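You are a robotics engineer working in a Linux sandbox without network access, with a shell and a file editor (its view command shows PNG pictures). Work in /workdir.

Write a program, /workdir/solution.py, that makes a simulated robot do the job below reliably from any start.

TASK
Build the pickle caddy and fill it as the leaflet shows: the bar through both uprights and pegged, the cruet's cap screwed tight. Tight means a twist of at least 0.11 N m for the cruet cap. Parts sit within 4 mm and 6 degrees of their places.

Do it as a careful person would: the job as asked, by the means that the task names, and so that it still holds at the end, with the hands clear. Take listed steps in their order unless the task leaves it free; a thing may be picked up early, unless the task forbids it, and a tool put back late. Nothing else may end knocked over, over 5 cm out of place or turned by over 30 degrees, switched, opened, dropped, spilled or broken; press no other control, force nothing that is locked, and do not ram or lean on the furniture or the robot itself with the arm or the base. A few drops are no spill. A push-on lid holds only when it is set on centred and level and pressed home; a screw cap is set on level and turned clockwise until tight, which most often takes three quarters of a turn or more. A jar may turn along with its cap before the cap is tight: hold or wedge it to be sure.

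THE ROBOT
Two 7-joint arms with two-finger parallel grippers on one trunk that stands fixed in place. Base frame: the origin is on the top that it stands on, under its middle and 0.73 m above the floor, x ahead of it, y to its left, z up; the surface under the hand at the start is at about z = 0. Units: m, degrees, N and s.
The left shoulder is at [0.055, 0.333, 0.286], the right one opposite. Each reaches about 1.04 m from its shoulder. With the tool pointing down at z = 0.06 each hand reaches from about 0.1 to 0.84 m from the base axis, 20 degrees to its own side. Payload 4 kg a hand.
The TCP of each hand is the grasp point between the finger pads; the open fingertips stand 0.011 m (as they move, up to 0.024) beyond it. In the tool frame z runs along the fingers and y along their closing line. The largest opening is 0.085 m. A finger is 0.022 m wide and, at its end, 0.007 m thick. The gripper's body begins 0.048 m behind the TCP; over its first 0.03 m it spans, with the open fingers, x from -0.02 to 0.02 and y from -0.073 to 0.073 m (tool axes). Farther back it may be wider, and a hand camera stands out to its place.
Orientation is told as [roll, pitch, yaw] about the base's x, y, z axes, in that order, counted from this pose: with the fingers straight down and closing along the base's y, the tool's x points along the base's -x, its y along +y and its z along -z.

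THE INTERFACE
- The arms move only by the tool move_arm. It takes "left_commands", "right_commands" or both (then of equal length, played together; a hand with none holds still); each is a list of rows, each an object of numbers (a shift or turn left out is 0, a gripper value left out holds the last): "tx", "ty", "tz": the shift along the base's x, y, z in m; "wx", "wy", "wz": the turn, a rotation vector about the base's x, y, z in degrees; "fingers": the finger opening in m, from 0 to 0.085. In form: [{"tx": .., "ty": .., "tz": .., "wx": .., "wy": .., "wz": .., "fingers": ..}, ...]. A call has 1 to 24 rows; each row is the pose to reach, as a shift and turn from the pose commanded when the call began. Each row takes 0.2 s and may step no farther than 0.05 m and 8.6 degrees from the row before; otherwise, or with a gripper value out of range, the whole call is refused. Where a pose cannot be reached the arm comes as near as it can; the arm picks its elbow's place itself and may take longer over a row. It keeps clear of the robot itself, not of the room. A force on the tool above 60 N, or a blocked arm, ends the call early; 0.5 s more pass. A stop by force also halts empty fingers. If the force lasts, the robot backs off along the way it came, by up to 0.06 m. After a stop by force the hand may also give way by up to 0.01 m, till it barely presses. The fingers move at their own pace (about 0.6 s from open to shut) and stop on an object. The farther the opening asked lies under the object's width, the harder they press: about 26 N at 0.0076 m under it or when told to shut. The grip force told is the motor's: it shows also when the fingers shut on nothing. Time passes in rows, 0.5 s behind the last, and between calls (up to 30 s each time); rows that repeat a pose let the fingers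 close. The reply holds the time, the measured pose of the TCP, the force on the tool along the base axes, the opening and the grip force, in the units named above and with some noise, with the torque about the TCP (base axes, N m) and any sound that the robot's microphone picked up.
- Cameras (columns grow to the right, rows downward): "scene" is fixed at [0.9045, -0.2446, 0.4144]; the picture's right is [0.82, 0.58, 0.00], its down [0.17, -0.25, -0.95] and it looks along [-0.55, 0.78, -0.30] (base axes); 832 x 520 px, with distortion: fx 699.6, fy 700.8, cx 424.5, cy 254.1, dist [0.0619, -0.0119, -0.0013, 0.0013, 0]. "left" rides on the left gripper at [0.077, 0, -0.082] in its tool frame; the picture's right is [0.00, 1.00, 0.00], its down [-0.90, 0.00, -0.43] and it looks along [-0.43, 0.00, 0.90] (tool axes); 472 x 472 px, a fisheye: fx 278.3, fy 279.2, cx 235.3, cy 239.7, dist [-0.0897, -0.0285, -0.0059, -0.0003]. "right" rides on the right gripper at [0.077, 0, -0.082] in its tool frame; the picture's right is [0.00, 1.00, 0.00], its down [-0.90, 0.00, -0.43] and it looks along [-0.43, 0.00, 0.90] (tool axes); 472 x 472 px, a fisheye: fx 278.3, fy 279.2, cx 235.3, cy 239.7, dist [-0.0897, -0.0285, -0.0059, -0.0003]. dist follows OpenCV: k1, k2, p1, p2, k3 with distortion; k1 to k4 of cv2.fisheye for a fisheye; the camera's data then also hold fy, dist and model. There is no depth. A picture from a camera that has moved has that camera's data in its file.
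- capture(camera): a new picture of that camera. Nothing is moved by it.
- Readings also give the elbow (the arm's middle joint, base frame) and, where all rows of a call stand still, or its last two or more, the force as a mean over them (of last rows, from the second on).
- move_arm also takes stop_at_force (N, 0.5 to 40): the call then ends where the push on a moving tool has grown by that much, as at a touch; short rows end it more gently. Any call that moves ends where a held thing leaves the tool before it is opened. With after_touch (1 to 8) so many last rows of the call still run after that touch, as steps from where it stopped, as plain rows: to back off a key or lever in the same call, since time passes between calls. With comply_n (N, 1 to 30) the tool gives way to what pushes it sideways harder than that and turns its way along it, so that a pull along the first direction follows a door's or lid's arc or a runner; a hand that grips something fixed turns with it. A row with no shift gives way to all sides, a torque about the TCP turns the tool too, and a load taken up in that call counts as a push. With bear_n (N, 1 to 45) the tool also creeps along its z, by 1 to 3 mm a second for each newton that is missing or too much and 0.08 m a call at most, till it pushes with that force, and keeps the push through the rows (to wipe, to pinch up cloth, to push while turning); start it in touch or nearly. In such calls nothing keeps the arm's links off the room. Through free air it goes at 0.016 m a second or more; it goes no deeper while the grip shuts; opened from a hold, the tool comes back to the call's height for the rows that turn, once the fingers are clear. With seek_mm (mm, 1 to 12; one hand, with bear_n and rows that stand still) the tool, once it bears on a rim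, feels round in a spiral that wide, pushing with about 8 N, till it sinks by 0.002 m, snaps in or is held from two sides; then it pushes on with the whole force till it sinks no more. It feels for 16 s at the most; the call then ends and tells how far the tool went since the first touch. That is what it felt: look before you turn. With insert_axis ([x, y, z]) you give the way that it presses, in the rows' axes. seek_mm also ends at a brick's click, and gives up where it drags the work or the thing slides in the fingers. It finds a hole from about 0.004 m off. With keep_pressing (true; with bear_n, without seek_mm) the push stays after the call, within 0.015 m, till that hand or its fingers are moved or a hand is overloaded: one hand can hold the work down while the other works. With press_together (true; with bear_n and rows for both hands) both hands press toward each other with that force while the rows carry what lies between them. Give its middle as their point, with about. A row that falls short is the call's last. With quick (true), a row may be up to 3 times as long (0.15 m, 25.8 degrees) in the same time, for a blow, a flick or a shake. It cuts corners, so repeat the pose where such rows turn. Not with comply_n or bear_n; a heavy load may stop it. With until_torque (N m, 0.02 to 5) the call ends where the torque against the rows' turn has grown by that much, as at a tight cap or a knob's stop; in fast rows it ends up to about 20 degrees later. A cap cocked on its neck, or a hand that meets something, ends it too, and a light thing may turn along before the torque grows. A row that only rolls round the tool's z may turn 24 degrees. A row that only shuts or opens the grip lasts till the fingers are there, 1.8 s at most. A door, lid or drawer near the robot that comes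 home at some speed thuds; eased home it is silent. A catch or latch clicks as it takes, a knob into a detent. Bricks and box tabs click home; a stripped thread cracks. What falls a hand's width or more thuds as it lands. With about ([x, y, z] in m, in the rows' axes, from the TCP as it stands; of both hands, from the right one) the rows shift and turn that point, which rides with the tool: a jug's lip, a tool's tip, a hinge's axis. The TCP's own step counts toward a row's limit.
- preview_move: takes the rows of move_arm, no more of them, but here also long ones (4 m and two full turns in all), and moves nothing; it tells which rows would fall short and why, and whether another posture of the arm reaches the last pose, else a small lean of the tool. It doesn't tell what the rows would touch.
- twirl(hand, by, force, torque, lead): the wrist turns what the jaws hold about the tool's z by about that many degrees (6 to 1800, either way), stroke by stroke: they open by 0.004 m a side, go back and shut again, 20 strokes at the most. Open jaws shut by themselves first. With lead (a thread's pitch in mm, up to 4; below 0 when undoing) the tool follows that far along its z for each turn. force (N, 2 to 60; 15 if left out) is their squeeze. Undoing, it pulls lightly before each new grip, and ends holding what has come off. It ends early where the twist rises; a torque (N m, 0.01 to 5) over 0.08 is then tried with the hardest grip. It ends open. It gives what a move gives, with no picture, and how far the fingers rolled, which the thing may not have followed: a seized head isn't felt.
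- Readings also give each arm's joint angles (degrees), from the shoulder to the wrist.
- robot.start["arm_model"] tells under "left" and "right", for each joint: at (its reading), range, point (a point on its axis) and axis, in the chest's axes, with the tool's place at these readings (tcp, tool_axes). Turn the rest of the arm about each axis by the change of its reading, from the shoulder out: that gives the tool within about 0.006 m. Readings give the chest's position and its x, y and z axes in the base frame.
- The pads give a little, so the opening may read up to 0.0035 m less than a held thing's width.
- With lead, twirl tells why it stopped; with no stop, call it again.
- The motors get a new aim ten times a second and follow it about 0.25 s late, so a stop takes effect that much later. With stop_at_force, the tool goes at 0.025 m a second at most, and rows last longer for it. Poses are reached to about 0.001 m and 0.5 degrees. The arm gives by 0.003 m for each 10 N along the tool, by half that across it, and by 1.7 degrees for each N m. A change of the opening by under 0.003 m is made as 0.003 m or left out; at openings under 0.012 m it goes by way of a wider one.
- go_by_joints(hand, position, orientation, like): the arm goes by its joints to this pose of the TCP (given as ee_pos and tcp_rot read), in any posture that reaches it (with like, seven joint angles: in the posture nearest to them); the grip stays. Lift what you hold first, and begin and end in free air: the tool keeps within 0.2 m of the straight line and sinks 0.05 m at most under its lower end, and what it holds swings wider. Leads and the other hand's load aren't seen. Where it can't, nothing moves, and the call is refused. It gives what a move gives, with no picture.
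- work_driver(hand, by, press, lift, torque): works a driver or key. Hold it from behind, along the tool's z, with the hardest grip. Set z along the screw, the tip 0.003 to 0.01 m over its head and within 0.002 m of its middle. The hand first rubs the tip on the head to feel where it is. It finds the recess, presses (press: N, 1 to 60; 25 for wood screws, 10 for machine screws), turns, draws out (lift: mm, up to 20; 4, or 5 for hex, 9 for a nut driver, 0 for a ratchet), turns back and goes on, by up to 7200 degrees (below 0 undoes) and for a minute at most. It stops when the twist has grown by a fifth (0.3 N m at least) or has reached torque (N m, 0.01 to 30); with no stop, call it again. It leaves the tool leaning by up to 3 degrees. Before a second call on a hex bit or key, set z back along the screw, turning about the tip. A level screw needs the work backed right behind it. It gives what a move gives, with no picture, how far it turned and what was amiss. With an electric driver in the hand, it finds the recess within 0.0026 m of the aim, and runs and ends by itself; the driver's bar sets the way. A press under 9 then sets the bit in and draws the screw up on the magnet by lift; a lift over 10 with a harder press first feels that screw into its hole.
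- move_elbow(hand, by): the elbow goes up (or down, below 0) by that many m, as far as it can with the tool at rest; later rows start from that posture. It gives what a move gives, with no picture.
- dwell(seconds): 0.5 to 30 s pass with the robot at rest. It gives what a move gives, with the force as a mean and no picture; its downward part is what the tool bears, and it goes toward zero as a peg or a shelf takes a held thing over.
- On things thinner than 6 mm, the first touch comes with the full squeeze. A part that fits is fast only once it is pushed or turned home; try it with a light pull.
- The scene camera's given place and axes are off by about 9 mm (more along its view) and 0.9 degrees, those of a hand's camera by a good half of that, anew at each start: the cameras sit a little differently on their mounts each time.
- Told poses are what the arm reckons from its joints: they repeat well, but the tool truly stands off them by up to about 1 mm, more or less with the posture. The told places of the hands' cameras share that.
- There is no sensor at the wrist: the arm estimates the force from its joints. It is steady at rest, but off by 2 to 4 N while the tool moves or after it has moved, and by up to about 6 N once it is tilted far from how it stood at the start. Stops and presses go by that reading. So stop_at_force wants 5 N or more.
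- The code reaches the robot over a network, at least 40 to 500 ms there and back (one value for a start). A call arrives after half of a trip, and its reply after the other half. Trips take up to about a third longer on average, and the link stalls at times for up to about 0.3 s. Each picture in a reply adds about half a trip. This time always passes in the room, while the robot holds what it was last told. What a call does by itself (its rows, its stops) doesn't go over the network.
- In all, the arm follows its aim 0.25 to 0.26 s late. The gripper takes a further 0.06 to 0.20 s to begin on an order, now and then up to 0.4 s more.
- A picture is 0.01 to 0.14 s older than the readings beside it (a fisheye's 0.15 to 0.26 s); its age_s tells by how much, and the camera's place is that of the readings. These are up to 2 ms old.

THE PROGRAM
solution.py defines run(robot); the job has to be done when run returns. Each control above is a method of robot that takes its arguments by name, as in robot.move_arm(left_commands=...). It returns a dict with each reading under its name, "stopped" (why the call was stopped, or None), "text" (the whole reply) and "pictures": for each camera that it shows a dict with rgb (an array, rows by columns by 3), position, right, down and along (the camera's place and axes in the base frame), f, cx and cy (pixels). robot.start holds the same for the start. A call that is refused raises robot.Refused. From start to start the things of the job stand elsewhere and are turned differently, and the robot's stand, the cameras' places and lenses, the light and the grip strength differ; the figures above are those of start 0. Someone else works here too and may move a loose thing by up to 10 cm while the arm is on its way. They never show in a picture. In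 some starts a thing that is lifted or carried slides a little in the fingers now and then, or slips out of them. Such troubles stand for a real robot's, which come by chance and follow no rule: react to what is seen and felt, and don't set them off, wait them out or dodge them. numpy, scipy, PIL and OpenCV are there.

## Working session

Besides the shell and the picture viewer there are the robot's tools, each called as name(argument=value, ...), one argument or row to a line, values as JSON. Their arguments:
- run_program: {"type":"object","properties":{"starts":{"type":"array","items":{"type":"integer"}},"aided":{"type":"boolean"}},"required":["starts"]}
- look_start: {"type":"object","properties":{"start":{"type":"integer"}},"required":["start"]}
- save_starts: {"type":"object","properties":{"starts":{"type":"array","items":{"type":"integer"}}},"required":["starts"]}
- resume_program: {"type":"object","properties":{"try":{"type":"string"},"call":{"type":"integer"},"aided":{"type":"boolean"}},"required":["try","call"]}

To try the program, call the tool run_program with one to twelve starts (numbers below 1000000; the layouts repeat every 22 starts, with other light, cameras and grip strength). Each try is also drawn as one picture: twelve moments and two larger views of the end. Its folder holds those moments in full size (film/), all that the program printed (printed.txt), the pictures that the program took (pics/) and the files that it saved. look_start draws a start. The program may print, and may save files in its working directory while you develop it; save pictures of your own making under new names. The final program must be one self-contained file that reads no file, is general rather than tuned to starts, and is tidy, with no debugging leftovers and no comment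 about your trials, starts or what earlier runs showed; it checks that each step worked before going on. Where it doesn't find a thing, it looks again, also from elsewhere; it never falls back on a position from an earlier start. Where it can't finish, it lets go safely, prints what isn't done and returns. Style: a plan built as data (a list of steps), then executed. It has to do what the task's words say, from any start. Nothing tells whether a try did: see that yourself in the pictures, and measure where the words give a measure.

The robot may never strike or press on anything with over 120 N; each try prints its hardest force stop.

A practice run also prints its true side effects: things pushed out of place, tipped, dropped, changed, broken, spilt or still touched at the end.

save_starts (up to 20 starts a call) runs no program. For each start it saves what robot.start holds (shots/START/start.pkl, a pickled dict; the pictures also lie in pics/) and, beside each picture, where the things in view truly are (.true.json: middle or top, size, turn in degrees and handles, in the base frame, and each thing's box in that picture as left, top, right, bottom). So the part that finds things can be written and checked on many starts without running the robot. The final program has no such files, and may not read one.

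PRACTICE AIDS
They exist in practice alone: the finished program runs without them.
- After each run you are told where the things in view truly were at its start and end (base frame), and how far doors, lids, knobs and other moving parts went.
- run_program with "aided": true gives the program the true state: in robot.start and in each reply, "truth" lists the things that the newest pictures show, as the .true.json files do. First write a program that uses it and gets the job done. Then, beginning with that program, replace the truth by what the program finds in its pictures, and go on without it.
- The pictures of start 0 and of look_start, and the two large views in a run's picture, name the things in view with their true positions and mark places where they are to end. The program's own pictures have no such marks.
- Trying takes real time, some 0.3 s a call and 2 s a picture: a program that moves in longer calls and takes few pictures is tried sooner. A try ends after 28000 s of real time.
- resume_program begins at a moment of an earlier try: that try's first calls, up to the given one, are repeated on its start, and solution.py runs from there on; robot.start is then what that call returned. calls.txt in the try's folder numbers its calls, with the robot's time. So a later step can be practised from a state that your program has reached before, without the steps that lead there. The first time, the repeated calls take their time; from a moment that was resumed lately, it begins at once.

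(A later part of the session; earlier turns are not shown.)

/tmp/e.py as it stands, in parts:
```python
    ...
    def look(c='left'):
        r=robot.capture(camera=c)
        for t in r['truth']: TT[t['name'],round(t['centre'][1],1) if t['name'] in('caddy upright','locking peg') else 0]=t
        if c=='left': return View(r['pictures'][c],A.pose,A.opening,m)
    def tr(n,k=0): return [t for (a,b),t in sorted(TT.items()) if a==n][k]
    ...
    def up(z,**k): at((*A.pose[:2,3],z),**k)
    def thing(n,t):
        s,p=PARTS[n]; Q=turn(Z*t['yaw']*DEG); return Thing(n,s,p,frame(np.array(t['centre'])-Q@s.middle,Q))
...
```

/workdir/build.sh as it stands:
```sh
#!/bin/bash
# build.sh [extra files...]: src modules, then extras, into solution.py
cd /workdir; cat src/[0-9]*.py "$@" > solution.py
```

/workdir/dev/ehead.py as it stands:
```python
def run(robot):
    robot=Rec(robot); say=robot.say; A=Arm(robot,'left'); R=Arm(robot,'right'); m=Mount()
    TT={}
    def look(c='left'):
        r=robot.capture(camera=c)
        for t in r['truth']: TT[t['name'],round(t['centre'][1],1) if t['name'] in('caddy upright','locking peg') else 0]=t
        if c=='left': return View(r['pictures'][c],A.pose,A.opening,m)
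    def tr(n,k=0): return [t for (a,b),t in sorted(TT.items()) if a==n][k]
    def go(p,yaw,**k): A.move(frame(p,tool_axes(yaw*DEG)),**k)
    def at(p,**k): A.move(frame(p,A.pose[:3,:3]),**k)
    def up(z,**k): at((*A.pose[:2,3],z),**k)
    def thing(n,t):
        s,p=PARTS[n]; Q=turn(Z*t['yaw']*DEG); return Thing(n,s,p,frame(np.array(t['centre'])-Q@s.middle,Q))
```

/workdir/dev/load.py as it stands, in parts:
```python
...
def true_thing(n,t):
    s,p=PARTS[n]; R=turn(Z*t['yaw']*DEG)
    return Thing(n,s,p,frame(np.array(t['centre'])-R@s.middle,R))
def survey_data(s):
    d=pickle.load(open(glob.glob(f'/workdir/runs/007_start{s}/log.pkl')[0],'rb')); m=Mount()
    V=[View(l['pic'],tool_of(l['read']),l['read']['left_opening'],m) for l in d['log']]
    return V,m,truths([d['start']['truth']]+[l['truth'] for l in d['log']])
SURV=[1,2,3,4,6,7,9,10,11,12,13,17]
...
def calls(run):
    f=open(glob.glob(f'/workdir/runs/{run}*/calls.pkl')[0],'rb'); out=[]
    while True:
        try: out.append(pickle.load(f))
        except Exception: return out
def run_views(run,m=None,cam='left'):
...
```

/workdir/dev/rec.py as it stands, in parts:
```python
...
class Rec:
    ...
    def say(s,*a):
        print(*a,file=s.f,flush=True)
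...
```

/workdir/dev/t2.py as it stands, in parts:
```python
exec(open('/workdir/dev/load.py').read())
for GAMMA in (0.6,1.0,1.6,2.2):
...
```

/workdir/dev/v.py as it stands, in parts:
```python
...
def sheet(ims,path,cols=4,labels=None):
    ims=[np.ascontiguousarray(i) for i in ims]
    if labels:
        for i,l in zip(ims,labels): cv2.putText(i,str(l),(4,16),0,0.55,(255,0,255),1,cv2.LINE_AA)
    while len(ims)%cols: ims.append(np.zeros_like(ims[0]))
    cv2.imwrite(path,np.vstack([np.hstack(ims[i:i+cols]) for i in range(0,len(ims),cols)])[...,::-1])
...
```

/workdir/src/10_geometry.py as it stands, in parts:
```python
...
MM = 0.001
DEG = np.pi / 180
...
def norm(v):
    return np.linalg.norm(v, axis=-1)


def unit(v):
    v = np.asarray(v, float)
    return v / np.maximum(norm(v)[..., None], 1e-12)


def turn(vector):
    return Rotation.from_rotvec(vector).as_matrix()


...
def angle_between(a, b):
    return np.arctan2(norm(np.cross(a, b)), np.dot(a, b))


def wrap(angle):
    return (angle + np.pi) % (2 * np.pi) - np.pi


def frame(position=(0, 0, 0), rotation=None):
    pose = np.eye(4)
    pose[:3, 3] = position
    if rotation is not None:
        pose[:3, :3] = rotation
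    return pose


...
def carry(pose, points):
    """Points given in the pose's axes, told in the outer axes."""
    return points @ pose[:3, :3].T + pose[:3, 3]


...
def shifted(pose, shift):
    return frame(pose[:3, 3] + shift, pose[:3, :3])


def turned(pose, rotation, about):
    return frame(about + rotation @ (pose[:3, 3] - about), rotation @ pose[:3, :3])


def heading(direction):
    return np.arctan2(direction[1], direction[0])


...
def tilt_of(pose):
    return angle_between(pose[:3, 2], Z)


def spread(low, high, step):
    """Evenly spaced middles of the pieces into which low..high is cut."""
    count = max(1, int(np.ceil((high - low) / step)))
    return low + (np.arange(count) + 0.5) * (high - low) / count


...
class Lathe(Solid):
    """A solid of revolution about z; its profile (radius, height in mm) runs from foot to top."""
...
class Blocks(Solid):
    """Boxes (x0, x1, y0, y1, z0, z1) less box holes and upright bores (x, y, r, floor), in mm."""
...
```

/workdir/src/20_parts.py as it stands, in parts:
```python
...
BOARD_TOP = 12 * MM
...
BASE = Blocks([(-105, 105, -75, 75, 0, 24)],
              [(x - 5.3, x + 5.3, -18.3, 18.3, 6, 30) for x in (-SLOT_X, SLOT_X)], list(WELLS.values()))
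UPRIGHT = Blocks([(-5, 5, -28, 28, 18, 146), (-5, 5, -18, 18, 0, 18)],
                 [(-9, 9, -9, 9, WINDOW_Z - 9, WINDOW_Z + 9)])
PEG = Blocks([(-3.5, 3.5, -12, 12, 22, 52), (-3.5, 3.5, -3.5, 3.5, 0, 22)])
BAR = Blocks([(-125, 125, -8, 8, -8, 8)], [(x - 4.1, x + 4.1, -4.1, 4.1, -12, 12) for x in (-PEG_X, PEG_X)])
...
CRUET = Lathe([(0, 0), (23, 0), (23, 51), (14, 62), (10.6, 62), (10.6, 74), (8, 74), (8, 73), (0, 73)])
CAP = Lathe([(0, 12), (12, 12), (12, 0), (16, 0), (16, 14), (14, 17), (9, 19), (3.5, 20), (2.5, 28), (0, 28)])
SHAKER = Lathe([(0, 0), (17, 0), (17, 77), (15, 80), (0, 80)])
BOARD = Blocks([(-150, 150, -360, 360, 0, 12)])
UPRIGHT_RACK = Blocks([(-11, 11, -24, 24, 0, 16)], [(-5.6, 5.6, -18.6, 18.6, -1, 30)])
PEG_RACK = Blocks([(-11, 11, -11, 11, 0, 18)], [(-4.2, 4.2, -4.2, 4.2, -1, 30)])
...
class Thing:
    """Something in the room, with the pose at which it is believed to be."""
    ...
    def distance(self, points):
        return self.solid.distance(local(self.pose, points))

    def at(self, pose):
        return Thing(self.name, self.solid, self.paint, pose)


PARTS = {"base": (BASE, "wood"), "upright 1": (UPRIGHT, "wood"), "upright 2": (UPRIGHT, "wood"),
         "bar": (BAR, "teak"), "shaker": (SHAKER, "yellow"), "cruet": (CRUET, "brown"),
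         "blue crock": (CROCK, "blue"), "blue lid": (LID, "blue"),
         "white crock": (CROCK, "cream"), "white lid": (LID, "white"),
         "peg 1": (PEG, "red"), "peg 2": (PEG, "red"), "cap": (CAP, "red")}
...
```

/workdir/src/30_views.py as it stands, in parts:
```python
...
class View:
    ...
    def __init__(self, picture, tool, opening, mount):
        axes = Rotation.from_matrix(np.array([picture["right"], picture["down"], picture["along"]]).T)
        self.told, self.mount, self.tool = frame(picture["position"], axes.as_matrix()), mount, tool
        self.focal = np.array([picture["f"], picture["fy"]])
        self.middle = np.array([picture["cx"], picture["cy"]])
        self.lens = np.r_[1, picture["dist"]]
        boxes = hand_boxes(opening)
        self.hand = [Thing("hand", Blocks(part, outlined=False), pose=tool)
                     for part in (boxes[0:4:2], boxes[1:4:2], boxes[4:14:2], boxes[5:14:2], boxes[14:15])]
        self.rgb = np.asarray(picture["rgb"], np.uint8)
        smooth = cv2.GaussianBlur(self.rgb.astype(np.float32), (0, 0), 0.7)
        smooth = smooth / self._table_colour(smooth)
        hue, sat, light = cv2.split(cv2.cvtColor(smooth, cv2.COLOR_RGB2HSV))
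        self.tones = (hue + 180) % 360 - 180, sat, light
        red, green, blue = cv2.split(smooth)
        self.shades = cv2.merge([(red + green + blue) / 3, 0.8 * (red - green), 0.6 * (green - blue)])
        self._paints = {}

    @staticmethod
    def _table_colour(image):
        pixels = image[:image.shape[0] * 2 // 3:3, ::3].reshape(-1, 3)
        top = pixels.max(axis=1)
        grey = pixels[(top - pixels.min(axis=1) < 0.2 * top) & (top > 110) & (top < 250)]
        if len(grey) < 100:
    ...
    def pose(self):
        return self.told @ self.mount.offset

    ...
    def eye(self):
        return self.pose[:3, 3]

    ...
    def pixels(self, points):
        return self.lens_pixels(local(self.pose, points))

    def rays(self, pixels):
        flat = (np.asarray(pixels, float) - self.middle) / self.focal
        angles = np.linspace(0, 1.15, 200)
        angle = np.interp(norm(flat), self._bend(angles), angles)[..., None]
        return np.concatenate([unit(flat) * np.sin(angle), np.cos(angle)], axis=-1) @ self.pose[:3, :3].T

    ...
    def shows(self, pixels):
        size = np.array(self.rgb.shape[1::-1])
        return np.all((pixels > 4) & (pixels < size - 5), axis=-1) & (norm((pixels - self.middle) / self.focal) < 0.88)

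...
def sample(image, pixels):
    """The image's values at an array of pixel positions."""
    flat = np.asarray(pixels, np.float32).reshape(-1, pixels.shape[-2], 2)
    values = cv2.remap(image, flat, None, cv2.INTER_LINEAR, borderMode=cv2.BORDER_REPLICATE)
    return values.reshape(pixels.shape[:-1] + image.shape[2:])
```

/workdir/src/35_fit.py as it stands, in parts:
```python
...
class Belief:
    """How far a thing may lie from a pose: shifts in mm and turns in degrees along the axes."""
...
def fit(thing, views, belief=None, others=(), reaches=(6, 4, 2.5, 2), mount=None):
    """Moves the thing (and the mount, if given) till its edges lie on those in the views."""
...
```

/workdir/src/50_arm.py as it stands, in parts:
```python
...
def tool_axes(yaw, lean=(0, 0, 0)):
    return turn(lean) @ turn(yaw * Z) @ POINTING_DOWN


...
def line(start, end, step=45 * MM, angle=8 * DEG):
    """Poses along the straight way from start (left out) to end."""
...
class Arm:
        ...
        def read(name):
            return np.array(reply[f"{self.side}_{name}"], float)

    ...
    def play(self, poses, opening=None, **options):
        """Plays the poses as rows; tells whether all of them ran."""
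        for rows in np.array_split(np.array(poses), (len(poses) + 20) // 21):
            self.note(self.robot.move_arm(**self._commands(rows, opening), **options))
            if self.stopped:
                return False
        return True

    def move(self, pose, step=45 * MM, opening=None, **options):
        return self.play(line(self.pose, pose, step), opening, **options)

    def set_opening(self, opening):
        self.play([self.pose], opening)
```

resume_program(
  try="012_start8",
  call=191,
  aided=true,
)

```text
start 8: the program ran to its end; ended at 393 s after 90 calls; force stops 0; side effects: caddy cruet is still touched; picture: runs/015_start8/film.png
truly, at the start (base frame, m): caddy base middle [0.445, 0.618, 0.024], turned -10.0 degrees; white pickle crock middle [0.323, 0.482, 0.038], turned 90.0 degrees; blue pickle crock middle [0.321, 0.826, 0.038], turned -56.0 degrees; soy cruet middle [0.354, 0.395, 0.049], turned 3.0 degrees; chilli shaker middle [0.478, 0.753, 0.052], turned -178.0 degrees; caddy upright middle [0.438, 0.467, 0.085], turned 90.0 degrees; locking peg middle [0.468, 0.377, 0.038], turned 90.0 degrees; caddy upright middle [0.436, 0.867, 0.085], turned 90.0 degrees; locking peg middle [0.466, 0.957, 0.038], turned 90.0 degrees; carrying bar middle [0.257, 0.667, 0.02], turned 90.0 degrees; white crock lid middle [0.439, 0.291, 0.02], turned 26.0 degrees; blue crock lid middle [0.262, 0.967, 0.025], turned -76.0 degrees; cruet cap middle [0.236, 0.445, 0.026], turned 40.0 degrees; pickle caddy leaflet middle [0.094, 0.634, 0.133], turned 92.0 degrees; teal t-shirt middle [0.328, -0.09, 0.022], its own corners (two of the hem, then the upper outer ends) [[0.379, -0.067, 0.003], [0.324, -0.096, 0.002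], [0.296, -0.028, 0.001], [0.372, -0.205, 0.002]], the middle of its top edge [0.283, -0.125, 0.002], 22% lying open; black board middle [0.367, 0.667, 0.015], turned 90.0 degrees
truly, at the end (base frame, m): caddy base middle [0.448, 0.621, 0.024], turned -11.0 degrees; white pickle crock middle [0.323, 0.482, 0.038], turned 90.0 degrees; blue pickle crock middle [0.321, 0.826, 0.038], turned -56.0 degrees; soy cruet middle [0.451, 0.15, 0.202], turned 69.0 degrees; chilli shaker middle [0.479, 0.753, 0.052], turned -178.0 degrees; caddy upright middle [0.437, 0.475, 0.085], turned 90.0 degrees; locking peg middle [0.468, 0.378, 0.038], turned 90.0 degrees; caddy upright middle [0.436, 0.867, 0.085], turned 90.0 degrees; locking peg middle [0.466, 0.958, 0.038], turned 90.0 degrees; carrying bar middle [0.257, 0.667, 0.02], turned 90.0 degrees; white crock lid middle [0.439, 0.29, 0.02], turned 26.0 degrees; blue crock lid middle [0.262, 0.967, 0.025], turned -76.0 degrees; cruet cap middle [0.451, 0.151, 0.241], turned 143.0 degrees; teal t-shirt middle [0.328, -0.09, 0.022], its own corners (two of the hem, then the upper outer ends) [[0.379, -0.067, 0.003], [0.324, -0.096, 0.002], [0.296, -0.028, 0.001], [0.372, -0.205, 0.002]], the middle of its top edge [0.283, -0.125, 0.002], 22% lying open
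```

```bash
cd /workdir && cat runs/015_start8/log.txt | grep -v capt | grep -E "====|twir|\['" | sed 's/ t[0-9]* \[.*\] \[\(.\)\([a-z]\)/ \1\2/' | cut -c1-330
```

```text
     ==== free 143.0 68.0 rel 75.0 [0.451, 0.15, 0.242] Tz 0.02 RT [ 0.21  0.04 -0.49] Fz -0.8 z 0.25 op 0.0312
     ==== held 143.0 68.0 rel 75.0 [0.451, 0.151, 0.242] Tz 0.02 RT [ 0.17 -0.11 -0.58] Fz -2.4 z 0.2502 op 0.0312
     ==== 4 142.0 68.0 rel 74.0 [0.451, 0.151, 0.242] Tz 0.43 RT [ 0.16 -0.21 -0.83] Fz -1.5 z 0.2501 op 0.0316
     ==== 4 142.0 68.0 rel 74.0 [0.452, 0.151, 0.242] Tz 0.39 RT [ 0.05 -0.12 -0.86] Fz 0.2 z 0.2501 op 0.0316
     ==== 4 142.0 68.0 rel 74.0 [0.451, 0.151, 0.241] Tz 0.28 RT [ 0.23 -0.05 -0.69] Fz 1.2 z 0.2501 op 0.032
     ==== -4 143.0 69.0 rel 74.0 [0.451, 0.151, 0.241] Tz -0.08 RT [ 0.12 -0.07 -0.27] Fz 0.7 z 0.2502 op 0.0316
     ==== -4 143.0 69.0 rel 74.0 [0.451, 0.15, 0.241] Tz -0.05 RT [ 0.2  -0.03 -0.37] Fz 1.5 z 0.2498 op 0.0316
     ==== -4 147.0 69.0 rel 78.0 [0.451, 0.15, 0.241] Tz -0.21 RT [ 0.31 -0.03 -0.22] Fz 1.6 z 0.2499 op 0.0316
     ==== -8 155.0 69.0 rel 86.0 [0.451, 0.151, 0.241] Tz -0.17 RT [ 0.3  -0.08 -0.24] Fz 0.5 z 0.2499 op 0.0316
     ==== -8 163.0 69.0 rel 94.0 [0.451, 0.15, 0.241] Tz -0.05 RT [ 0.23 -0.06 -0.58] Fz 1.0 z 0.25 op 0.0316
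     ==== -8 171.0 69.0 rel 102.0 [0.451, 0.151, 0.242] Tz -0.04 RT [ 0.29 -0.06 -0.71] Fz 0.6 z 0.2501 op 0.0316
     ==== -8 179.0 69.0 rel 110.0 [0.451, 0.151, 0.242] Tz 0.07 RT [ 0.28 -0.08 -0.67] Fz -0.4 z 0.2502 op 0.0316
     ==== -8 -173.0 69.0 rel 118.0 [0.451, 0.151, 0.242] Tz -0.14 RT [ 0.26 -0.08 -0.68] Fz 0.2 z 0.2502 op 0.0316
     ==== -8 -165.0 69.0 rel 126.0 [0.451, 0.151, 0.241] Tz 0.02 RT [ 0.21 -0.17 -0.64] Fz 3.2 z 0.2499 op 0.0316
     ==== 8 -173.0 69.0 rel 118.0 [0.451, 0.151, 0.242] Tz -0.01 RT [ 0.21 -0.11 -0.6 ] Fz 2.0 z 0.2502 op 0.0316
     ==== 8 179.0 69.0 rel 110.0 [0.451, 0.151, 0.242] Tz -0.01 RT [ 0.21 -0.07 -0.61] Fz 1.5 z 0.2502 op 0.0316
     ==== 8 171.0 69.0 rel 102.0 [0.451, 0.151, 0.242] Tz 0.02 RT [ 0.32 -0.1  -0.47] Fz -0.2 z 0.2502 op 0.0316
     ==== 8 163.0 69.0 rel 94.0 [0.451, 0.151, 0.242] Tz 0.05 RT [ 0.3  -0.05 -0.46] Fz 0.5 z 0.2501 op 0.0316
     ==== 8 155.0 68.0 rel 87.0 [0.451, 0.15, 0.241] Tz 0.2 RT [ 0.31 -0.1  -0.57] Fz 1.8 z 0.25 op 0.0316
     ==== 8 147.0 68.0 rel 79.0 [0.451, 0.15, 0.241] Tz 0.16 RT [ 0.24 -0.05 -0.54] Fz 0.7 z 0.25 op 0.0316
     ==== 4 143.0 68.0 rel 75.0 [0.451, 0.151, 0.241] Tz 0.16 RT [ 0.21 -0.06 -0.66] Fz 0.9 z 0.2499 op 0.0316
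     ==== 4 142.0 68.0 rel 74.0 [0.451, 0.15, 0.241] Tz 0.24 RT [ 0.15 -0.02 -0.75] Fz 1.7 z 0.25 op 0.0316
  #74 twir 0 {'hand': 'left', 'by': -90, 'lead': -3, 'force': 26} 'fingers rolled: -90.0', 'strokes: 3']
     ==== undo -127.0 69.0 rel 164.0 [0.451, 0.151, 0.242] Tz -0.02 RT [ 0.1  -0.23 -0.56] Fz 0.7 z 0.2513 op 0.0472
  #76 twir 0 {'hand': 'left', 'by': 120, 'torque': 0.06, 'lead': 3, 'force': 26} 'fingers rolled: 67.0', 'strokes: 3', 'stopped: the twist at the wrist rose to the torque asked for']
     ==== 0.06 160.0 69.0 rel 91.0 [0.451, 0.15, 0.241] Tz 0.02 RT [ 0.34 -0.18 -0.5 ] Fz 1.8 z 0.2509 op 0.0472
  #79 twir 0 {'hand': 'left', 'by': 120, 'torque': 0.1, 'lead': 3, 'force': 26} 'fingers rolled: 1.0', 'strokes: 2', 'stopped: the twist at the wrist rose to the torque asked for']
     ==== 0.1 156.0 69.0 rel 87.0 [0.451, 0.151, 0.241] Tz 0.02 RT [ 0.21 -0.08 -0.51] Fz 1.9 z 0.2502 op 0.048
  #82 twir 0 {'hand': 'left', 'by': 120, 'torque': 0.15, 'lead': 3, 'force': 26} 'fingers rolled: 2.0', 'strokes: 2', 'stopped: the twist at the wrist rose to the torque asked for']
     ==== 0.15 143.0 69.0 rel 74.0 [0.451, 0.15, 0.241] Tz -0.04 RT [ 0.21 -0.1  -0.5 ] Fz 0.4 z 0.2502 op 0.0476
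  #85 twir 0 {'hand': 'left', 'by': 120, 'torque': 0.2, 'lead': 3, 'force': 26} 'fingers rolled: 2.0', 'strokes: 2', 'stopped: the twist at the wrist rose to the torque asked for']
     ==== 0.2 143.0 69.0 rel 74.0 [0.451, 0.151, 0.241] Tz 0.0 RT [ 0.15 -0.16 -0.5 ] Fz 0.1 z 0.25 op 0.0472
  #88 twir 0 {'hand': 'left', 'by': 120, 'torque': 0.3, 'lead': 3, 'force': 26} 'fingers rolled: 2.0', 'strokes: 2', 'stopped: the twist at the wrist rose to the torque asked for']
     ==== 0.3 143.0 69.0 rel 74.0 [0.451, 0.151, 0.241] Tz -0.12 RT [ 0.22 -0.24 -0.51] Fz -0.5 z 0.25 op 0.0476
```

```bash
cd /workdir
cat > dev/e8.py <<'E'
    def rep(tag):
        look(); a,b=tr('cruet cap')['yaw'],tr('soy cruet')['yaw']; say('     ====',tag,a,b,'rel',(a-b)%360,tr('caddy base')['centre'],tr('caddy base')['tilt'],tr('soy cruet')['tilt'],'z',A.pose[2,3],'op',A.opening)
    A.set_opening(0.042); look()
    for tilt,N in ((0,16),(0,19),(2,16),(3.5,16),(5,16),(5,8),(0,16)):
        c=tr('cruet cap')['centre']; up(0.112); A.move(frame((c[0],c[1],0.107),tool_axes(-60*DEG))); A.move(frame((c[0],c[1],0.107),tool_axes(-60*DEG))); A.set_opening(0.02)
        A.move(turned(A.pose,turn(unit((1,1,0))*tilt*DEG),np.array([c[0],c[1],0.03])))
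        A.play([shifted(A.pose,-Z*N*0.0003)]); say('     ==== F',A.force,A.torque)
        T=[];F=[]
        for k in range(6):
            z=A.pose[:3,2]; A.play([frame(A.pose[:3,3],turn(z*a*DEG)@A.pose[:3,:3]) for a in (5,10)],bear_n=N); T.append(A.torque[2]); F.append(A.force)
        say('     ====',T,np.mean(T),np.mean(F,0),A.torque); rep((tilt,N))
        A.play([shifted(A.pose,Z*N*0.0003)]); A.set_opening(0.042)
    up(0.2); look()
E
cat dev/ehead.py dev/e8.py > /tmp/e.py; ./build.sh dev/rec.py /tmp/e.py
```

```text
(no output)
```

resume_program(
  try="012_start8",
  call=191,
  aided=true,
)

```text
start 8: the program ran to its end; ended at 354 s after 109 calls; force stops 0; side effects: none; picture: runs/016_start8/film.png
truly, at the start (base frame, m): caddy base middle [0.445, 0.618, 0.024], turned -10.0 degrees; white pickle crock middle [0.323, 0.482, 0.038], turned 90.0 degrees; blue pickle crock middle [0.321, 0.826, 0.038], turned -56.0 degrees; soy cruet middle [0.354, 0.395, 0.049], turned 3.0 degrees; chilli shaker middle [0.478, 0.753, 0.052], turned -178.0 degrees; caddy upright middle [0.438, 0.467, 0.085], turned 90.0 degrees; locking peg middle [0.468, 0.377, 0.038], turned 90.0 degrees; caddy upright middle [0.436, 0.867, 0.085], turned 90.0 degrees; locking peg middle [0.466, 0.957, 0.038], turned 90.0 degrees; carrying bar middle [0.257, 0.667, 0.02], turned 90.0 degrees; white crock lid middle [0.439, 0.291, 0.02], turned 26.0 degrees; blue crock lid middle [0.262, 0.967, 0.025], turned -76.0 degrees; cruet cap middle [0.236, 0.445, 0.026], turned 40.0 degrees; pickle caddy leaflet middle [0.094, 0.634, 0.133], turned 92.0 degrees; teal t-shirt middle [0.328, -0.09, 0.022], its own corners (two of the hem, then the upper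 outer ends) [[0.379, -0.067, 0.003], [0.324, -0.096, 0.002], [0.296, -0.028, 0.001], [0.372, -0.205, 0.002]], the middle of its top edge [0.283, -0.125, 0.002], 22% lying open; black board middle [0.367, 0.667, 0.015], turned 90.0 degrees
truly, at the end (base frame, m): caddy base middle [0.465, 0.63, 0.024], turned -20.0 degrees; white pickle crock middle [0.323, 0.482, 0.038], turned 90.0 degrees; blue pickle crock middle [0.321, 0.826, 0.038], turned -56.0 degrees; soy cruet middle [0.444, 0.677, 0.055], turned 157.0 degrees; chilli shaker middle [0.479, 0.753, 0.052], turned -178.0 degrees; caddy upright middle [0.437, 0.475, 0.085], turned 90.0 degrees; locking peg middle [0.468, 0.378, 0.038], turned 90.0 degrees; caddy upright middle [0.436, 0.867, 0.085], turned 90.0 degrees; locking peg middle [0.466, 0.958, 0.038], turned 90.0 degrees; carrying bar middle [0.257, 0.667, 0.02], turned 90.0 degrees; white crock lid middle [0.439, 0.29, 0.02], turned 26.0 degrees; blue crock lid middle [0.262, 0.967, 0.025], turned -76.0 degrees; cruet cap middle [0.444, 0.677, 0.094], turned -129.0 degrees; black board middle [0.367, 0.667, 0.015], turned 90.0 degrees; teal t-shirt middle [0.328, -0.09, 0.022], its own corners (two of the hem, then the upper outer ends) [[0.379, -0.067, 0.003], [0.324, -0.096, 0.002], [0.296, -0.028, 0.001], [0.372, -0.205, 0.002]], the middle of its top edge [0.283, -0.125, 0.002], 22% lying open; pickle caddy leaflet middle [0.094, 0.634, 0.133], turned 92.0 degrees
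```

```bash
cd /workdir && cat runs/016_start8/log.txt | grep -v capt | grep -E "====|twir|\['" | sed 's/np.float64//g' | cut -c1-230
```

```text
     ==== F [-4.1 -1.8 10.1] [-0.06 -0.17  0.01]
     ==== [(0.08), (0.12), (0.18), (0.16), (0.19), (0.12)] 0.14166666666666666 [-3.18333333 -1.63333333 14.11666667] [0.3  0.16 0.12]
     ==== (0, 16) 166.0 92.0 rel 74.0 [0.449, 0.621, 0.024] 0 0 z 0.1006 op 0.0312
     ==== F [-3.  -2.   9.7] [-0.17  0.04  0.03]
     ==== [(0.15), (0.2), (0.25), (0.16), (0.31), (0.11)] 0.19666666666666668 [-3.16666667 -2.48333333 16.95      ] [-0.11  0.3   0.11]
     ==== (0, 19) 123.0 49.0 rel 74.0 [0.449, 0.622, 0.024] 0 0 z 0.0987 op 0.032
     ==== F [-1.8 -3.  11.4] [ 0.28  0.24 -0.01]
     ==== [(0.02), (0.33), (0.39), (0.27), (0.33), (0.26)] 0.26666666666666666 [-4.06666667 -2.08333333 15.06666667] [-0.02 -0.06  0.26]
     ==== (2, 16) 77.0 3.0 rel 74.0 [0.449, 0.622, 0.024] 0 2 z 0.104 op 0.0316
     ==== F [-1.8 -1.5 11.2] [-0.11  0.3   0.02]
     ==== [(0.33), (0.37), (0.19), (0.19), (0.3), (0.14)] 0.25333333333333335 [-4.86666667 -0.5        13.95      ] [-0.32 -0.19  0.14]
     ==== (3.5, 16) 35.0 -39.0 rel 74.0 [0.45, 0.622, 0.024] 0 4 z 0.1 op 0.0316
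     ==== F [-3.8  0.6  9.5] [-0.37  0.28  0.06]
     ==== [(0.11), (0.23), (0.33), (0.18), (0.35), (0.22)] 0.2366666666666667 [-5.61666667 -1.51666667 15.36666667] [0.07 0.31 0.22]
     ==== (5, 16) -13.0 -87.0 rel 74.0 [0.453, 0.623, 0.024] 0 6 z 0.1051 op 0.0316
     ==== F [-4.6  0.5  5.7] [-0.1  -0.11  0.  ]
     ==== [(0.24), (0.29), (0.11), (0.19), (0.02), (0.05)] 0.15000000000000002 [-3.63333333 -0.98333333  7.71666667] [0.41 0.12 0.05]
     ==== (5, 8) -72.0 -146.0 rel 74.0 [0.457, 0.626, 0.024] 0 7 z 0.1067 op 0.0316
     ==== F [-2.9 -1.4  8.8] [-0.08  0.29  0.15]
     ==== [(0.31), (0.37), (0.3), (0.13), (0.38), (0.17)] 0.2766666666666666 [-5.23333333 -1.16666667 14.6       ] [-0.07 -0.16  0.17]
     ==== (0, 16) -129.0 157.0 rel 74.0 [0.465, 0.63, 0.024] 0 0 z 0.1028 op 0.0316
```

```bash
cd /workdir
cat > /tmp/a.py <<'E'
exec(open('/workdir/dev/load.py').read())
ims=[]
for s in (2,11,13,6):
    V,m,T=survey_data(s)
    b=true_thing('base',T['base']); fit(b,V[8:],Belief(b.pose,(20,20,0.01),(0.01,0.01,10)),(),(14,10,7,5,3,2,2),m)
    xs,ys=np.meshgrid(np.arange(-0.2,0.65,0.002),np.arange(-0.05,1.35,0.002),indexing='ij')
    P=np.stack([xs,ys,0*xs+0.006],-1); acc=[]
    for v in V[:8]:
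        p=v.pixels(P); ok=v.shows(p)&((p[...,1]<280)|((abs(p[...,0]-236)<75)&(p[...,1]<370)))
        im=sample(v.rgb.astype(np.float32),p); im[~ok]=np.nan; acc.append(im)
    im=np.nan_to_num(np.nanmedian(acc,0)).astype(np.uint8)
    for k in range(-2,7): cv2.line(im,(0,int((k/10+0.2)/0.002)),(8,int((k/10+0.2)/0.002)),(255,0,255)); cv2.putText(im,str(k/10),(10,int((k/10+0.2)/0.002)+4),0,0.4,(255,0,255))
    for k in range(0,14): cv2.putText(im,str(k/10),(int((k/10+0.05)/0.002)-10,420),0,0.4,(255,0,255))
    ims.append(im)
sheet(ims,'/workdir/pics/a.png',2)
E
python3 /tmp/a.py 2>/dev/null
```

```text
(no output)
```

View /workdir/pics/a.png

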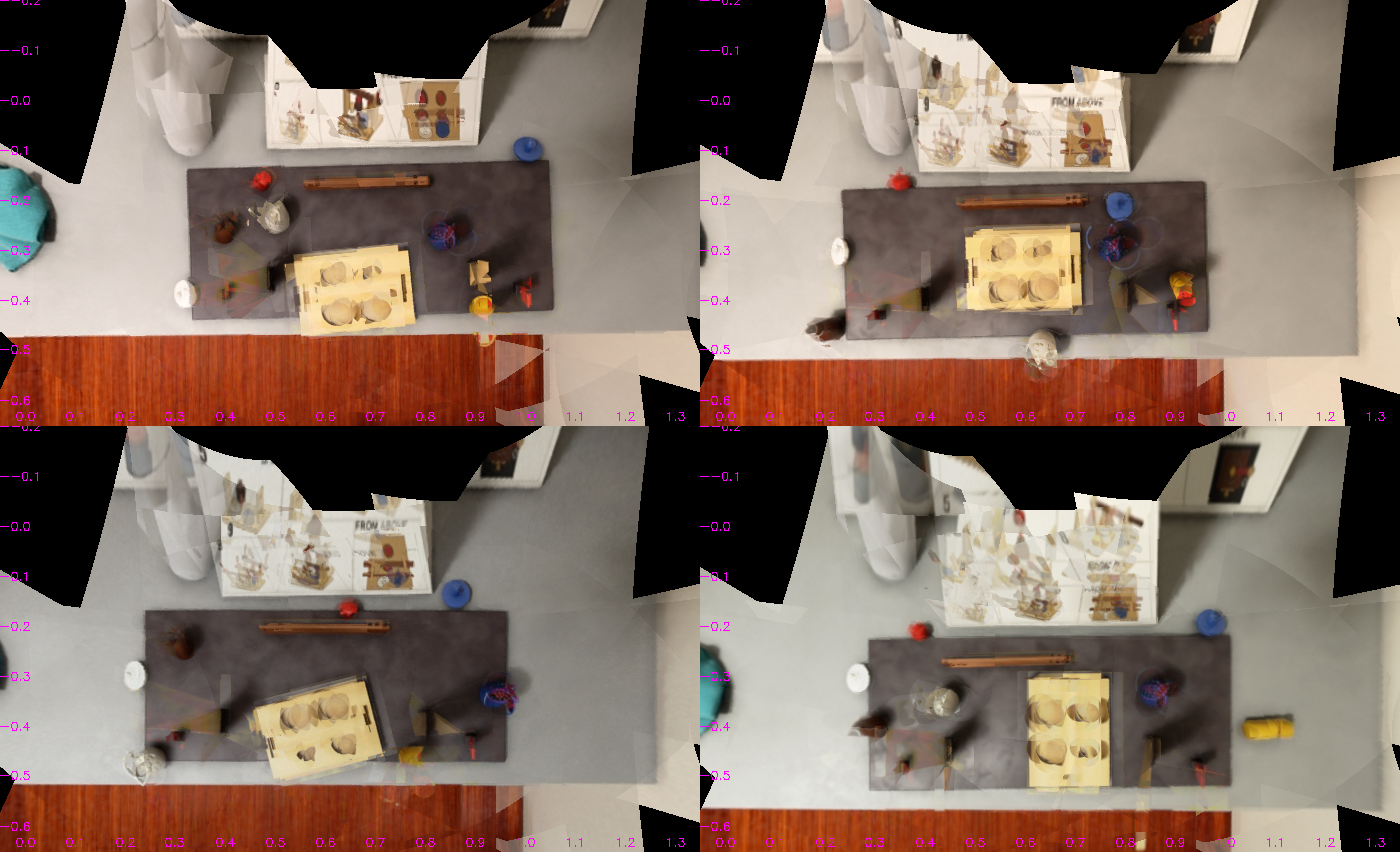

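```bash
cd /workdir && python3 - <<'E'
s=open('src/20_parts.py').read()
s=s.replace("SHAKER = Lathe([(0, 0), (17, 0), (17, 77), (15, 80), (0, 80)])","SHAKER = Lathe([(0, 0), (17, 0), (17, 56.5), (17.3, 56.5), (17.3, 59.5), (17, 59.5), (17, 78), (13, 78),\n                (13, 80), (0, 80)])")
s=s.replace("UPRIGHT_RACK =","LEAFLET = Blocks([(-328, 0, -210, 210, -2, 0)])\nLEAFLET_SLOPE = 54 * DEG\nUPRIGHT_RACK =")
open('src/20_parts.py','w').write(s)
s=open('src/30_views.py').read()
s=s.replace('''        self._paints = {}
''','''        self._paints = {}
        self.past_hand = np.ones(self.rgb.shape[:2], np.float32)
        for box in boxes[:15]:
            corners = np.array(list(itertools.product(*np.reshape(box, (3, 2))))) * MM
            cv2.fillConvexPoly(self.past_hand, self.hull(carry(tool, corners)), 0)
        self.past_hand = cv2.erode(self.past_hand, np.ones((15, 15)))
''')
s=s.replace('''    def rays(self, pixels):''','''    def hull(self, points):
        return cv2.convexHull(np.rint(self.pixels(points)).astype(np.int32))

    def rays(self, pixels):''')
open('src/30_views.py','w').write(s)
E
cat > src/40_find.py <<'E'
# ---------------------------------------------------------------- finding things

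WORK_AREA = np.array([[0.03, 0.08], [0.62, 1.22]])
MAP_CELL = 3 * MM


def resting(solid, rotation, height, at=(0, 0)):
    """The pose with that rotation in which the solid's lowest point is at that height."""
    middle = rotation @ solid.middle
    return frame((at[0] - middle[0], at[1] - middle[1], height - (solid.skin @ rotation[2]).min()), rotation)


def rests(solid):
    """The ways in which a solid may rest, each with the height at which it shows best from above."""
    if solid is BOARD:
        return [(frame(), BOARD_TOP)]
    if solid is LEAFLET:
        return [(frame(rotation=turn(LEAFLET_SLOPE * Y)), 10 * MM)]
    rotations = [np.eye(3)]
    if solid in (CRUET, SHAKER, UPRIGHT, PEG, BAR):
        rotations.append(turn(90 * DEG * (X if solid is BAR else Y)))
    poses = [resting(solid, rotation, BOARD_TOP) for rotation in rotations]
    return [(pose, carry(pose, solid.middle)[2] + (10 * MM if solid in (BASE, PEG) else 0)) for pose in poses]


def paint_map(views, paint, height, area):
    """How well each cell of a level at that height suits the paint, as a mean over the views."""
    xs, ys = np.meshgrid(*(np.arange(low, high, MAP_CELL) for low, high in area.T), indexing="ij")
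    points = np.stack([xs, ys, np.full(xs.shape, height)], axis=-1)
    total, weight = 0.0, 0.5
    for view in views:
        pixels = view.pixels(points)
        seen = view.shows(pixels) * sample(view.past_hand, pixels) / np.maximum(norm(points - view.eye), 0.3) ** 2
        total, weight = total + seen * sample(view.paint(paint), pixels), weight + seen
    return (total / weight).astype(np.float32), points


def footprint_kernel(points):
    """Weights that reward paint within the points' hull and punish it just outside."""
    half = int(norm(points).max() / MAP_CELL) + 6
    inside = np.zeros((2 * half + 1, 2 * half + 1), np.uint8)
    hull = cv2.convexHull(np.rint(16 * (points[:, ::-1] / MAP_CELL + half)).astype(np.int32))
    cv2.fillConvexPoly(inside, hull, 1, shift=4)
    ring = cv2.dilate(inside, cv2.getStructuringElement(cv2.MORPH_ELLIPSE, (9, 9))) - inside
    return (inside / inside.sum() - 0.8 * ring / ring.sum()).astype(np.float32)


def guesses(thing, views, area, others, count):
    """Rough poses at which the paint seen from above suits the thing's footprint, best first."""
    found, solid = [], thing.solid
    for rest, height in rests(solid):
        image, points = paint_map(views, thing.paint, height, area)
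        skin = carry(rest, solid.skin)
        outline = skin[np.abs(skin[:, 2] - height) < 25 * MM]
        step = min(20 * DEG, 8 * MM / solid.radius)
        yaws = [0.0] if solid.round and tilt_of(rest) < DEG else spread(-np.pi / 2, np.pi / 2, step)
        scores = np.array([cv2.filter2D(image, -1, footprint_kernel((outline @ turn(yaw * Z).T)[:, :2]),
                                        borderType=cv2.BORDER_CONSTANT) for yaw in yaws])
        best = scores.max(axis=0)
        for other in others:
            near = norm(points - other.centre) < other.solid.radius + 10 * MM
            best[near] *= other.distance(points[near]) > 4 * MM
        for _ in range(count):
            cell = np.unravel_index(best.argmax(), best.shape)
            pose = frame(points[cell] * (1, 1, 0), turn(yaws[scores[:, cell[0], cell[1]].argmax()] * Z)) @ rest
            found.append((best[cell], pose))
            best[norm(points - points[cell]) < min(solid.radius * 1.3, 60 * MM)] = 0
    found.sort(key=lambda guess: -guess[0])
    return [pose for score, pose in found[:count] if score > max(0.06, 0.35 * found[0][0])]


def best_views(views, point, count=4):
    """The nearest views that show the point."""
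    def shows(view):
        pixel = view.pixels(point[None])
        return view.shows(pixel)[0] and sample(view.past_hand, pixel)[0] > 0.5

    return sorted(filter(shows, views), key=lambda view: norm(view.eye - point))[:count]


def centre_on_paint(thing, views):
    """Shifts the thing to where the rays through the middles of its patches of paint meet."""
    for _ in range(3):
        centre = carry(thing.pose, thing.solid.skin.mean(axis=0))
        lhs, rhs = 0.05 * np.eye(3), 0.05 * centre
        for view in views:
            window = np.zeros_like(view.past_hand)
            reach = thing.solid.radius * view.focal[0] / norm(centre - view.eye)
            cv2.circle(window, tuple(map(int, view.pixels(centre))), int(reach), 1, -1)
            moments = cv2.moments(window * view.paint(thing.paint))
            if moments["m00"] > 0.3 * reach ** 2:
                ray = view.rays(np.array([moments["m10"], moments["m01"]]) / moments["m00"])
                lhs, rhs = lhs + np.eye(3) - np.outer(ray, ray), rhs + view.eye - ray * (ray @ view.eye)
        thing.pose = shifted(thing.pose, np.linalg.solve(lhs, rhs) - centre)


def cover(thing, views):
    """How well the thing's silhouettes cover its paint and nothing else."""
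    total = 0.0
    for view in views:
        hull = view.hull(carry(thing.pose, thing.solid.skin[::3]))
        left, top = np.maximum(hull.min(axis=0)[0], 0)
        right, bottom = hull.max(axis=0)[0] + 1
        paint = view.paint(thing.paint)[top:max(bottom, top), left:max(right, left)]
        if paint.size:
            mask = cv2.fillConvexPoly(np.zeros_like(paint), hull - (left, top), 1)
            total += np.sum(mask * (paint - 0.4)) * norm(thing.centre - view.eye) ** 2
    return total


def leanings(thing, views, count=4):
    """For a round thing of unknown lean: the poses worth a closer fit."""
    trial = thing.at(thing.pose)
    centre_on_paint(trial, views)
    middle = thing.solid.skin.mean(axis=0)
    centre = carry(trial.pose, middle)
    rotations = [turn(yaw * Z) @ turn(tilt * Y) for tilt in np.radians([22, 45, 90, 133])
                 for yaw in spread(0, 2 * np.pi, 25 * DEG / np.sin(tilt))]
    poses = sorted((frame(centre - rotation @ middle, rotation) for rotation in rotations),
                   key=lambda pose: -cover(thing.at(pose), views))
    chosen = [frame(centre - middle)]
    for pose in poses:
        if len(chosen) <= count and all(angle_between(pose[:3, 2], other[:3, 2]) > 40 * DEG for other in chosen[1:]):
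            chosen.append(pose)
    return chosen


def match(thing, views, others=()):
    """Fits the thing from a rough pose, whichever way round it lies; tells how well that went."""
    solid, start = thing.solid, thing.pose
    views = best_views(views, thing.centre) if solid.radius < 0.1 else views
    reaches, shifts, turns = (5, 3, 2, 2), (8, 8, 6), (3, 3, 10)
    if solid.round:
        poses, turns = leanings(thing, views), (15, 15, 15)
    elif solid is BASE or tilt_of(start) > 60 * DEG:
        poses = [start, turned(start, turn(np.pi * Z), thing.centre)]
    else:
        poses = [start]
    if solid in (BASE, BOARD, LEAFLET):
        reaches, shifts, turns = (12, 8, 5, 3, 2), (20, 20, 0.01), (0.01, 0.01, 10)
    trials = [thing.at(pose) for pose in poses]
    scores = [fit(trial, views, Belief(trial.pose, shifts, turns), others, reaches) for trial in trials]
    scores = [score * (1 - 0.03 * tilt_of(trial.pose)) for score, trial in zip(scores, trials)]
    thing.pose = trials[np.argmax(scores)].pose
    return max(scores)


def search(thing, views, others=(), area=WORK_AREA, count=3):
    """The best fit of the thing anywhere in the area: how well it fits, and its pose."""
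    trials = [thing.at(pose) for pose in guesses(thing, views, area, others, count)]
    results = [(match(trial, views, others), trial.pose) for trial in trials]
    return max(results, key=lambda result: result[0], default=(0.0, None))
E
cat > dev/t3.py <<'E'
exec(open('/workdir/dev/load.py').read())
def go(s):
    V,m,T=survey_data(s); t0=time.time(); out=[]
    b=Thing('base',*PARTS['base']); sc,b.pose=search(b,V[:8],count=1)
    sc2=fit(b,V[8:],Belief(b.pose,(20,20,0.01),(0.01,0.01,10)),(),(14,10,7,5,3,2,2),m)
    W={'base':b}; S={'base':sc2}
    for n,(so,p) in [('board',(BOARD,'black')),('leaflet',(LEAFLET,'white'))]+list(PARTS.items())[1:]:
        t=Thing(n,so,p); S[n],t.pose=search(t,V if n in PARTS else V[:8],[w for k,w in W.items() if k in PARTS])
        if t.pose is not None: W[n]=t
    for n in S:
        if n not in W: out.append(n+' MISSING'); continue
        c=W[n].centre; tt=[v for k,v in T.items() if k.split()[0]==n.split()[0] and (k==n or n[-1] in'12')]
        if not tt: out.append(n+' notruth %.2f'%S[n]); continue
        t=min(tt,key=lambda t:norm(c-t['centre'])); e=(c-t['centre'])*1000
        if n=='board': e[2]=0
        te=tilt_of(W[n].pose)/DEG-t['tilt'] if n!='leaflet' else 0
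        ye=0 if W[n].solid.round else wrap((heading(W[n].pose[:3,0])-(t['yaw']-90*(n in('board','leaflet')))*DEG)*(1 if n=='base' else 2))/DEG/(1 if n=='base' else 2)
        bad=norm(e)>4 or abs(te)>6 or abs(ye)>4
        out.append('%s %.2f'%(n.replace('white ','W').replace('blue ','B').replace('upright','up'),S[n])+(' !!%s t%d/%d y%d'%(np.round(e).astype(int).tolist(),te,t['tilt'],ye) if bad else ''))
    pickle.dump(({n:w.pose for n,w in W.items()},m.offset),open(f'/tmp/w{s}.pkl','wb'))
    return '%d (%.0fs) '%(s,time.time()-t0)+'; '.join(out)
if __name__=='__main__':
    import multiprocessing as mp
    cv2.setNumThreads(1)
    with mp.Pool(2) as p:
        for r in p.imap(go,[int(a) for a in sys.argv[1:]] or SURV): print(r)
E
OMP_NUM_THREADS=1 python3 dev/t3.py
```

```text
1 (22s) base 0.96; board 0.24 !![1, 96, 0] t0/0 y0; leaflet 0.23 !![362, -359, -1] t0/0 y-2; up 1 0.32 !![-346, -15, 17] t1/0 y-86; up 2 0.22 !![-340, -93, 0] t2/0 y12; bar 0.67 !![-1, 3, -3] t2/0 y0; shaker 0.68; cruet 0.47; Bcrock 0.34 !![-80, 129, -40] t22/0 y0; Blid 0.67; Wcrock 0.54; Wlid 0.23 !![-326, 507, 58] t20/28 y0; peg 1 0.33 !![7, -1, 1] t6/0 y36; peg 2 0.31 !![-228, 100, -24] t95/0 y-49; cap 0.68 !![-1, 3, -2] t14/0 y0
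2 (21s) base 0.84; board 0.53; leaflet 0.53; up 1 0.66; up 2 0.23 !![-310, -84, 1] t1/0 y76; bar 0.67; shaker 0.40 !![-2, 9, -25] t17/0 y0; cruet 0.46 !![0, -2, -9] t2/0 y0; Bcrock 0.23 !![-178, 175, -44] t36/0 y0; Blid 0.62; Wcrock 0.52 !![-1, -2, -3] t4/0 y0; Wlid 0.20 !![-314, 417, 17] t17/24 y0; peg 1 0.49 !![0, 0, -1] t1/0 y17; peg 2 0.52; cap 0.72
3 (21s) base 0.96; board 0.32 !![1, 78, 0] t0/0 y0; leaflet 0.56; up 1 0.29 !![-334, 37, 0] t2/0 y1; up 2 0.35 !![0, 6, 3] t0/0 y-9; bar 0.67; shaker 0.63 !![0, 0, -6] t3/0 y0; cruet 0.42; Bcrock 0.44 !![-81, 55, -43] t4/0 y0; Blid 0.69 !![1, 0, -3] t8/0 y0; Wcrock 0.45 !![-1, 3, -4] t-7/26 y0; Wlid 0.73; peg 1 0.67; peg 2 0.45; cap 0.63 !![1, -2, -1] t6/0 y0
4 (25s) base 0.89; board 0.50; leaflet 0.27 !![370, -425, -1] t0/0 y0; up 1 0.77 !![-1, 0, 4] t0/0 y0; up 2 0.62; bar 0.61; shaker 0.52 !![1, 0, -9] t2/0 y0; cruet 0.52; Bcrock 0.61; Blid 0.69; Wcrock 0.47 !![-2, -4, -5] t1/0 y0; Wlid 0.68; peg 1 0.62; peg 2 0.52; cap 0.59 !![2, -3, -2] t6/29 y0
6 (23s) base 0.92; board 0.28 !![1, -44, 0] t0/0 y0; leaflet 0.23 !![369, -363, -1] t0/0 y0; up 1 0.65; up 2 0.61 !![2, 1, -6] t0/0 y-2; bar 0.60; shaker 0.61 !![3, 1, -4] t-1/90 y0; cruet 0.30 !![200, -207, -2] t89/0 y0; Bcrock 0.27 !![-138, 119, -41] t11/0 y0; Blid 0.52 !![0, 3, -3] t1/16 y0; Wcrock 0.42; Wlid 0.48 !![1, 1, 6] t-11/18 y0; peg 1 0.53; peg 2 0.28 !![-261, 42, -26] t89/0 y-88; cap 0.49 !![6, 1, -5] t1/29 y0
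7 (28s) base 0.90; board 0.14 !![-52, 2, 0] t0/0 y0; leaflet 0.29 !![377, -181, -1] t0/0 y1; up 1 0.34 !![-1, 6, 3] t0/0 y-10; up 2 0.64; bar 0.73; shaker 0.58 !![-1, -1, -5] t1/0 y0; cruet 0.54 !![2, 1, -5] t8/0 y0; Bcrock 0.49 !![-297, -72, -36] t-9/17 y0; Blid 0.73; Wcrock 0.36; Wlid 0.76; peg 1 0.67; peg 2 0.57; cap 0.61 !![4, 1, -5] t36/0 y0
9 (20s) base 0.96; board 0.32 !![-2, -77, 0] t0/0 y0; leaflet 0.24 !![385, -410, -1] t0/0 y2; up 1 0.67 !![-3, 1, 6] t0/0 y-1; up 2 0.16 !![-334, -161, -1] t0/0 y51; bar 0.60; shaker 0.48 !![-2, 1, -12] t2/0 y0; cruet 0.27 !![111, -161, 10] t50/0 y0; Bcrock 0.50; Blid 0.61; Wcrock 0.59; Wlid 0.65; peg 1 0.58; peg 2 0.26 !![-253, 11, -23] t94/0 y-36; cap 0.56 !![5, -3, -1] t-22/31 y0
10 (23s) base 0.94; board 0.19 !![-34, 208, 0] t0/0 y89; leaflet 0.22 !![375, -360, -1] t0/0 y0; up 1 0.61; up 2 0.36 !![-403, -43, 6] t4/0 y-83; bar 0.72; shaker 0.62; cruet 0.23 !![153, -193, 4] t47/0 y0; Bcrock 0.32 !![-359, 239, -45] t-9/23 y0; Blid 0.54 !![1, 2, 0] t6/0 y0; Wcrock 0.39 !![-3, -1, -5] t-5/26 y0; Wlid 0.59; peg 1 0.45; peg 2 0.31 !![81, -255, -4] t2/0 y-80; cap 0.67 !![-3, 2, -3] t14/0 y0
11 (26s) base 0.88; board 0.32 !![-4, 114, 0] t0/0 y0; leaflet 0.26 !![378, -305, -1] t0/0 y0; up 1 0.26 !![-329, 191, 3] t1/0 y0; up 2 0.39 !![-277, 15, -15] t2/0 y6; bar 0.69; shaker 0.57 !![0, 1, -5] t2/0 y0; cruet 0.45 !![2, 0, -14] t5/0 y0; Bcrock 0.37 !![-2, 3, -18] t11/0 y0; Blid 0.67; Wcrock 0.30 !![-1, 3, -3] t2/17 y0; Wlid 0.20 !![-188, 407, 22] t-26/33 y0; peg 1 0.65; peg 2 0.38 !![-110, -113, 1] t1/0 y-55; cap 0.68 !![1, -2, -3] t6/36 y0
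12 (25s) base 0.93; board 0.47; leaflet 0.29 !![380, -364, -1] t0/0 y0; up 1 0.73; up 2 0.68; bar 0.62; shaker 0.55 !![0, -1, -7] t5/0 y0; cruet 0.53 !![4, -1, -6] t-5/90 y0; Bcrock 0.30 !![2, -2, -17] t3/0 y0; Blid 0.61; Wcrock 0.46; Wlid 0.82; peg 1 0.55; peg 2 0.54; cap 0.63
13 (27s) base 0.92; board 0.46; leaflet 0.29 !![380, -316, -1] t0/0 y0; up 1 0.27 !![-329, 195, 2] t0/0 y3; up 2 0.28 !![-307, 18, -5] t4/0 y4; bar 0.80; shaker 0.53 !![0, -2, -15] t1/0 y0; cruet 0.44 !![-2, 1, -7] t1/0 y0; Bcrock 0.35 !![-204, -74, -47] t19/0 y0; Blid 0.72; Wcrock 0.50; Wlid 0.39 !![2, 2, 14] t-8/19 y0; peg 1 0.54; peg 2 0.54; cap 0.69
17 (26s) base 0.92; board 0.25 !![0, 66, 0] t0/0 y0; leaflet 0.22 !![-140, 71, -1] t0/0 y0; up 1 0.83; up 2 0.65; bar 0.74; shaker 0.56 !![1, -1, -18] t0/0 y0; cruet 0.48; Bcrock 0.39 !![-319, 83, -46] t10/0 y0; Blid 0.71; Wcrock 0.45; Wlid 0.33 !![1, 3, 14] t-10/17 y0; peg 1 0.63; peg 2 0.52; cap 0.66 !![2, 3, 0] t13/0 y0
```

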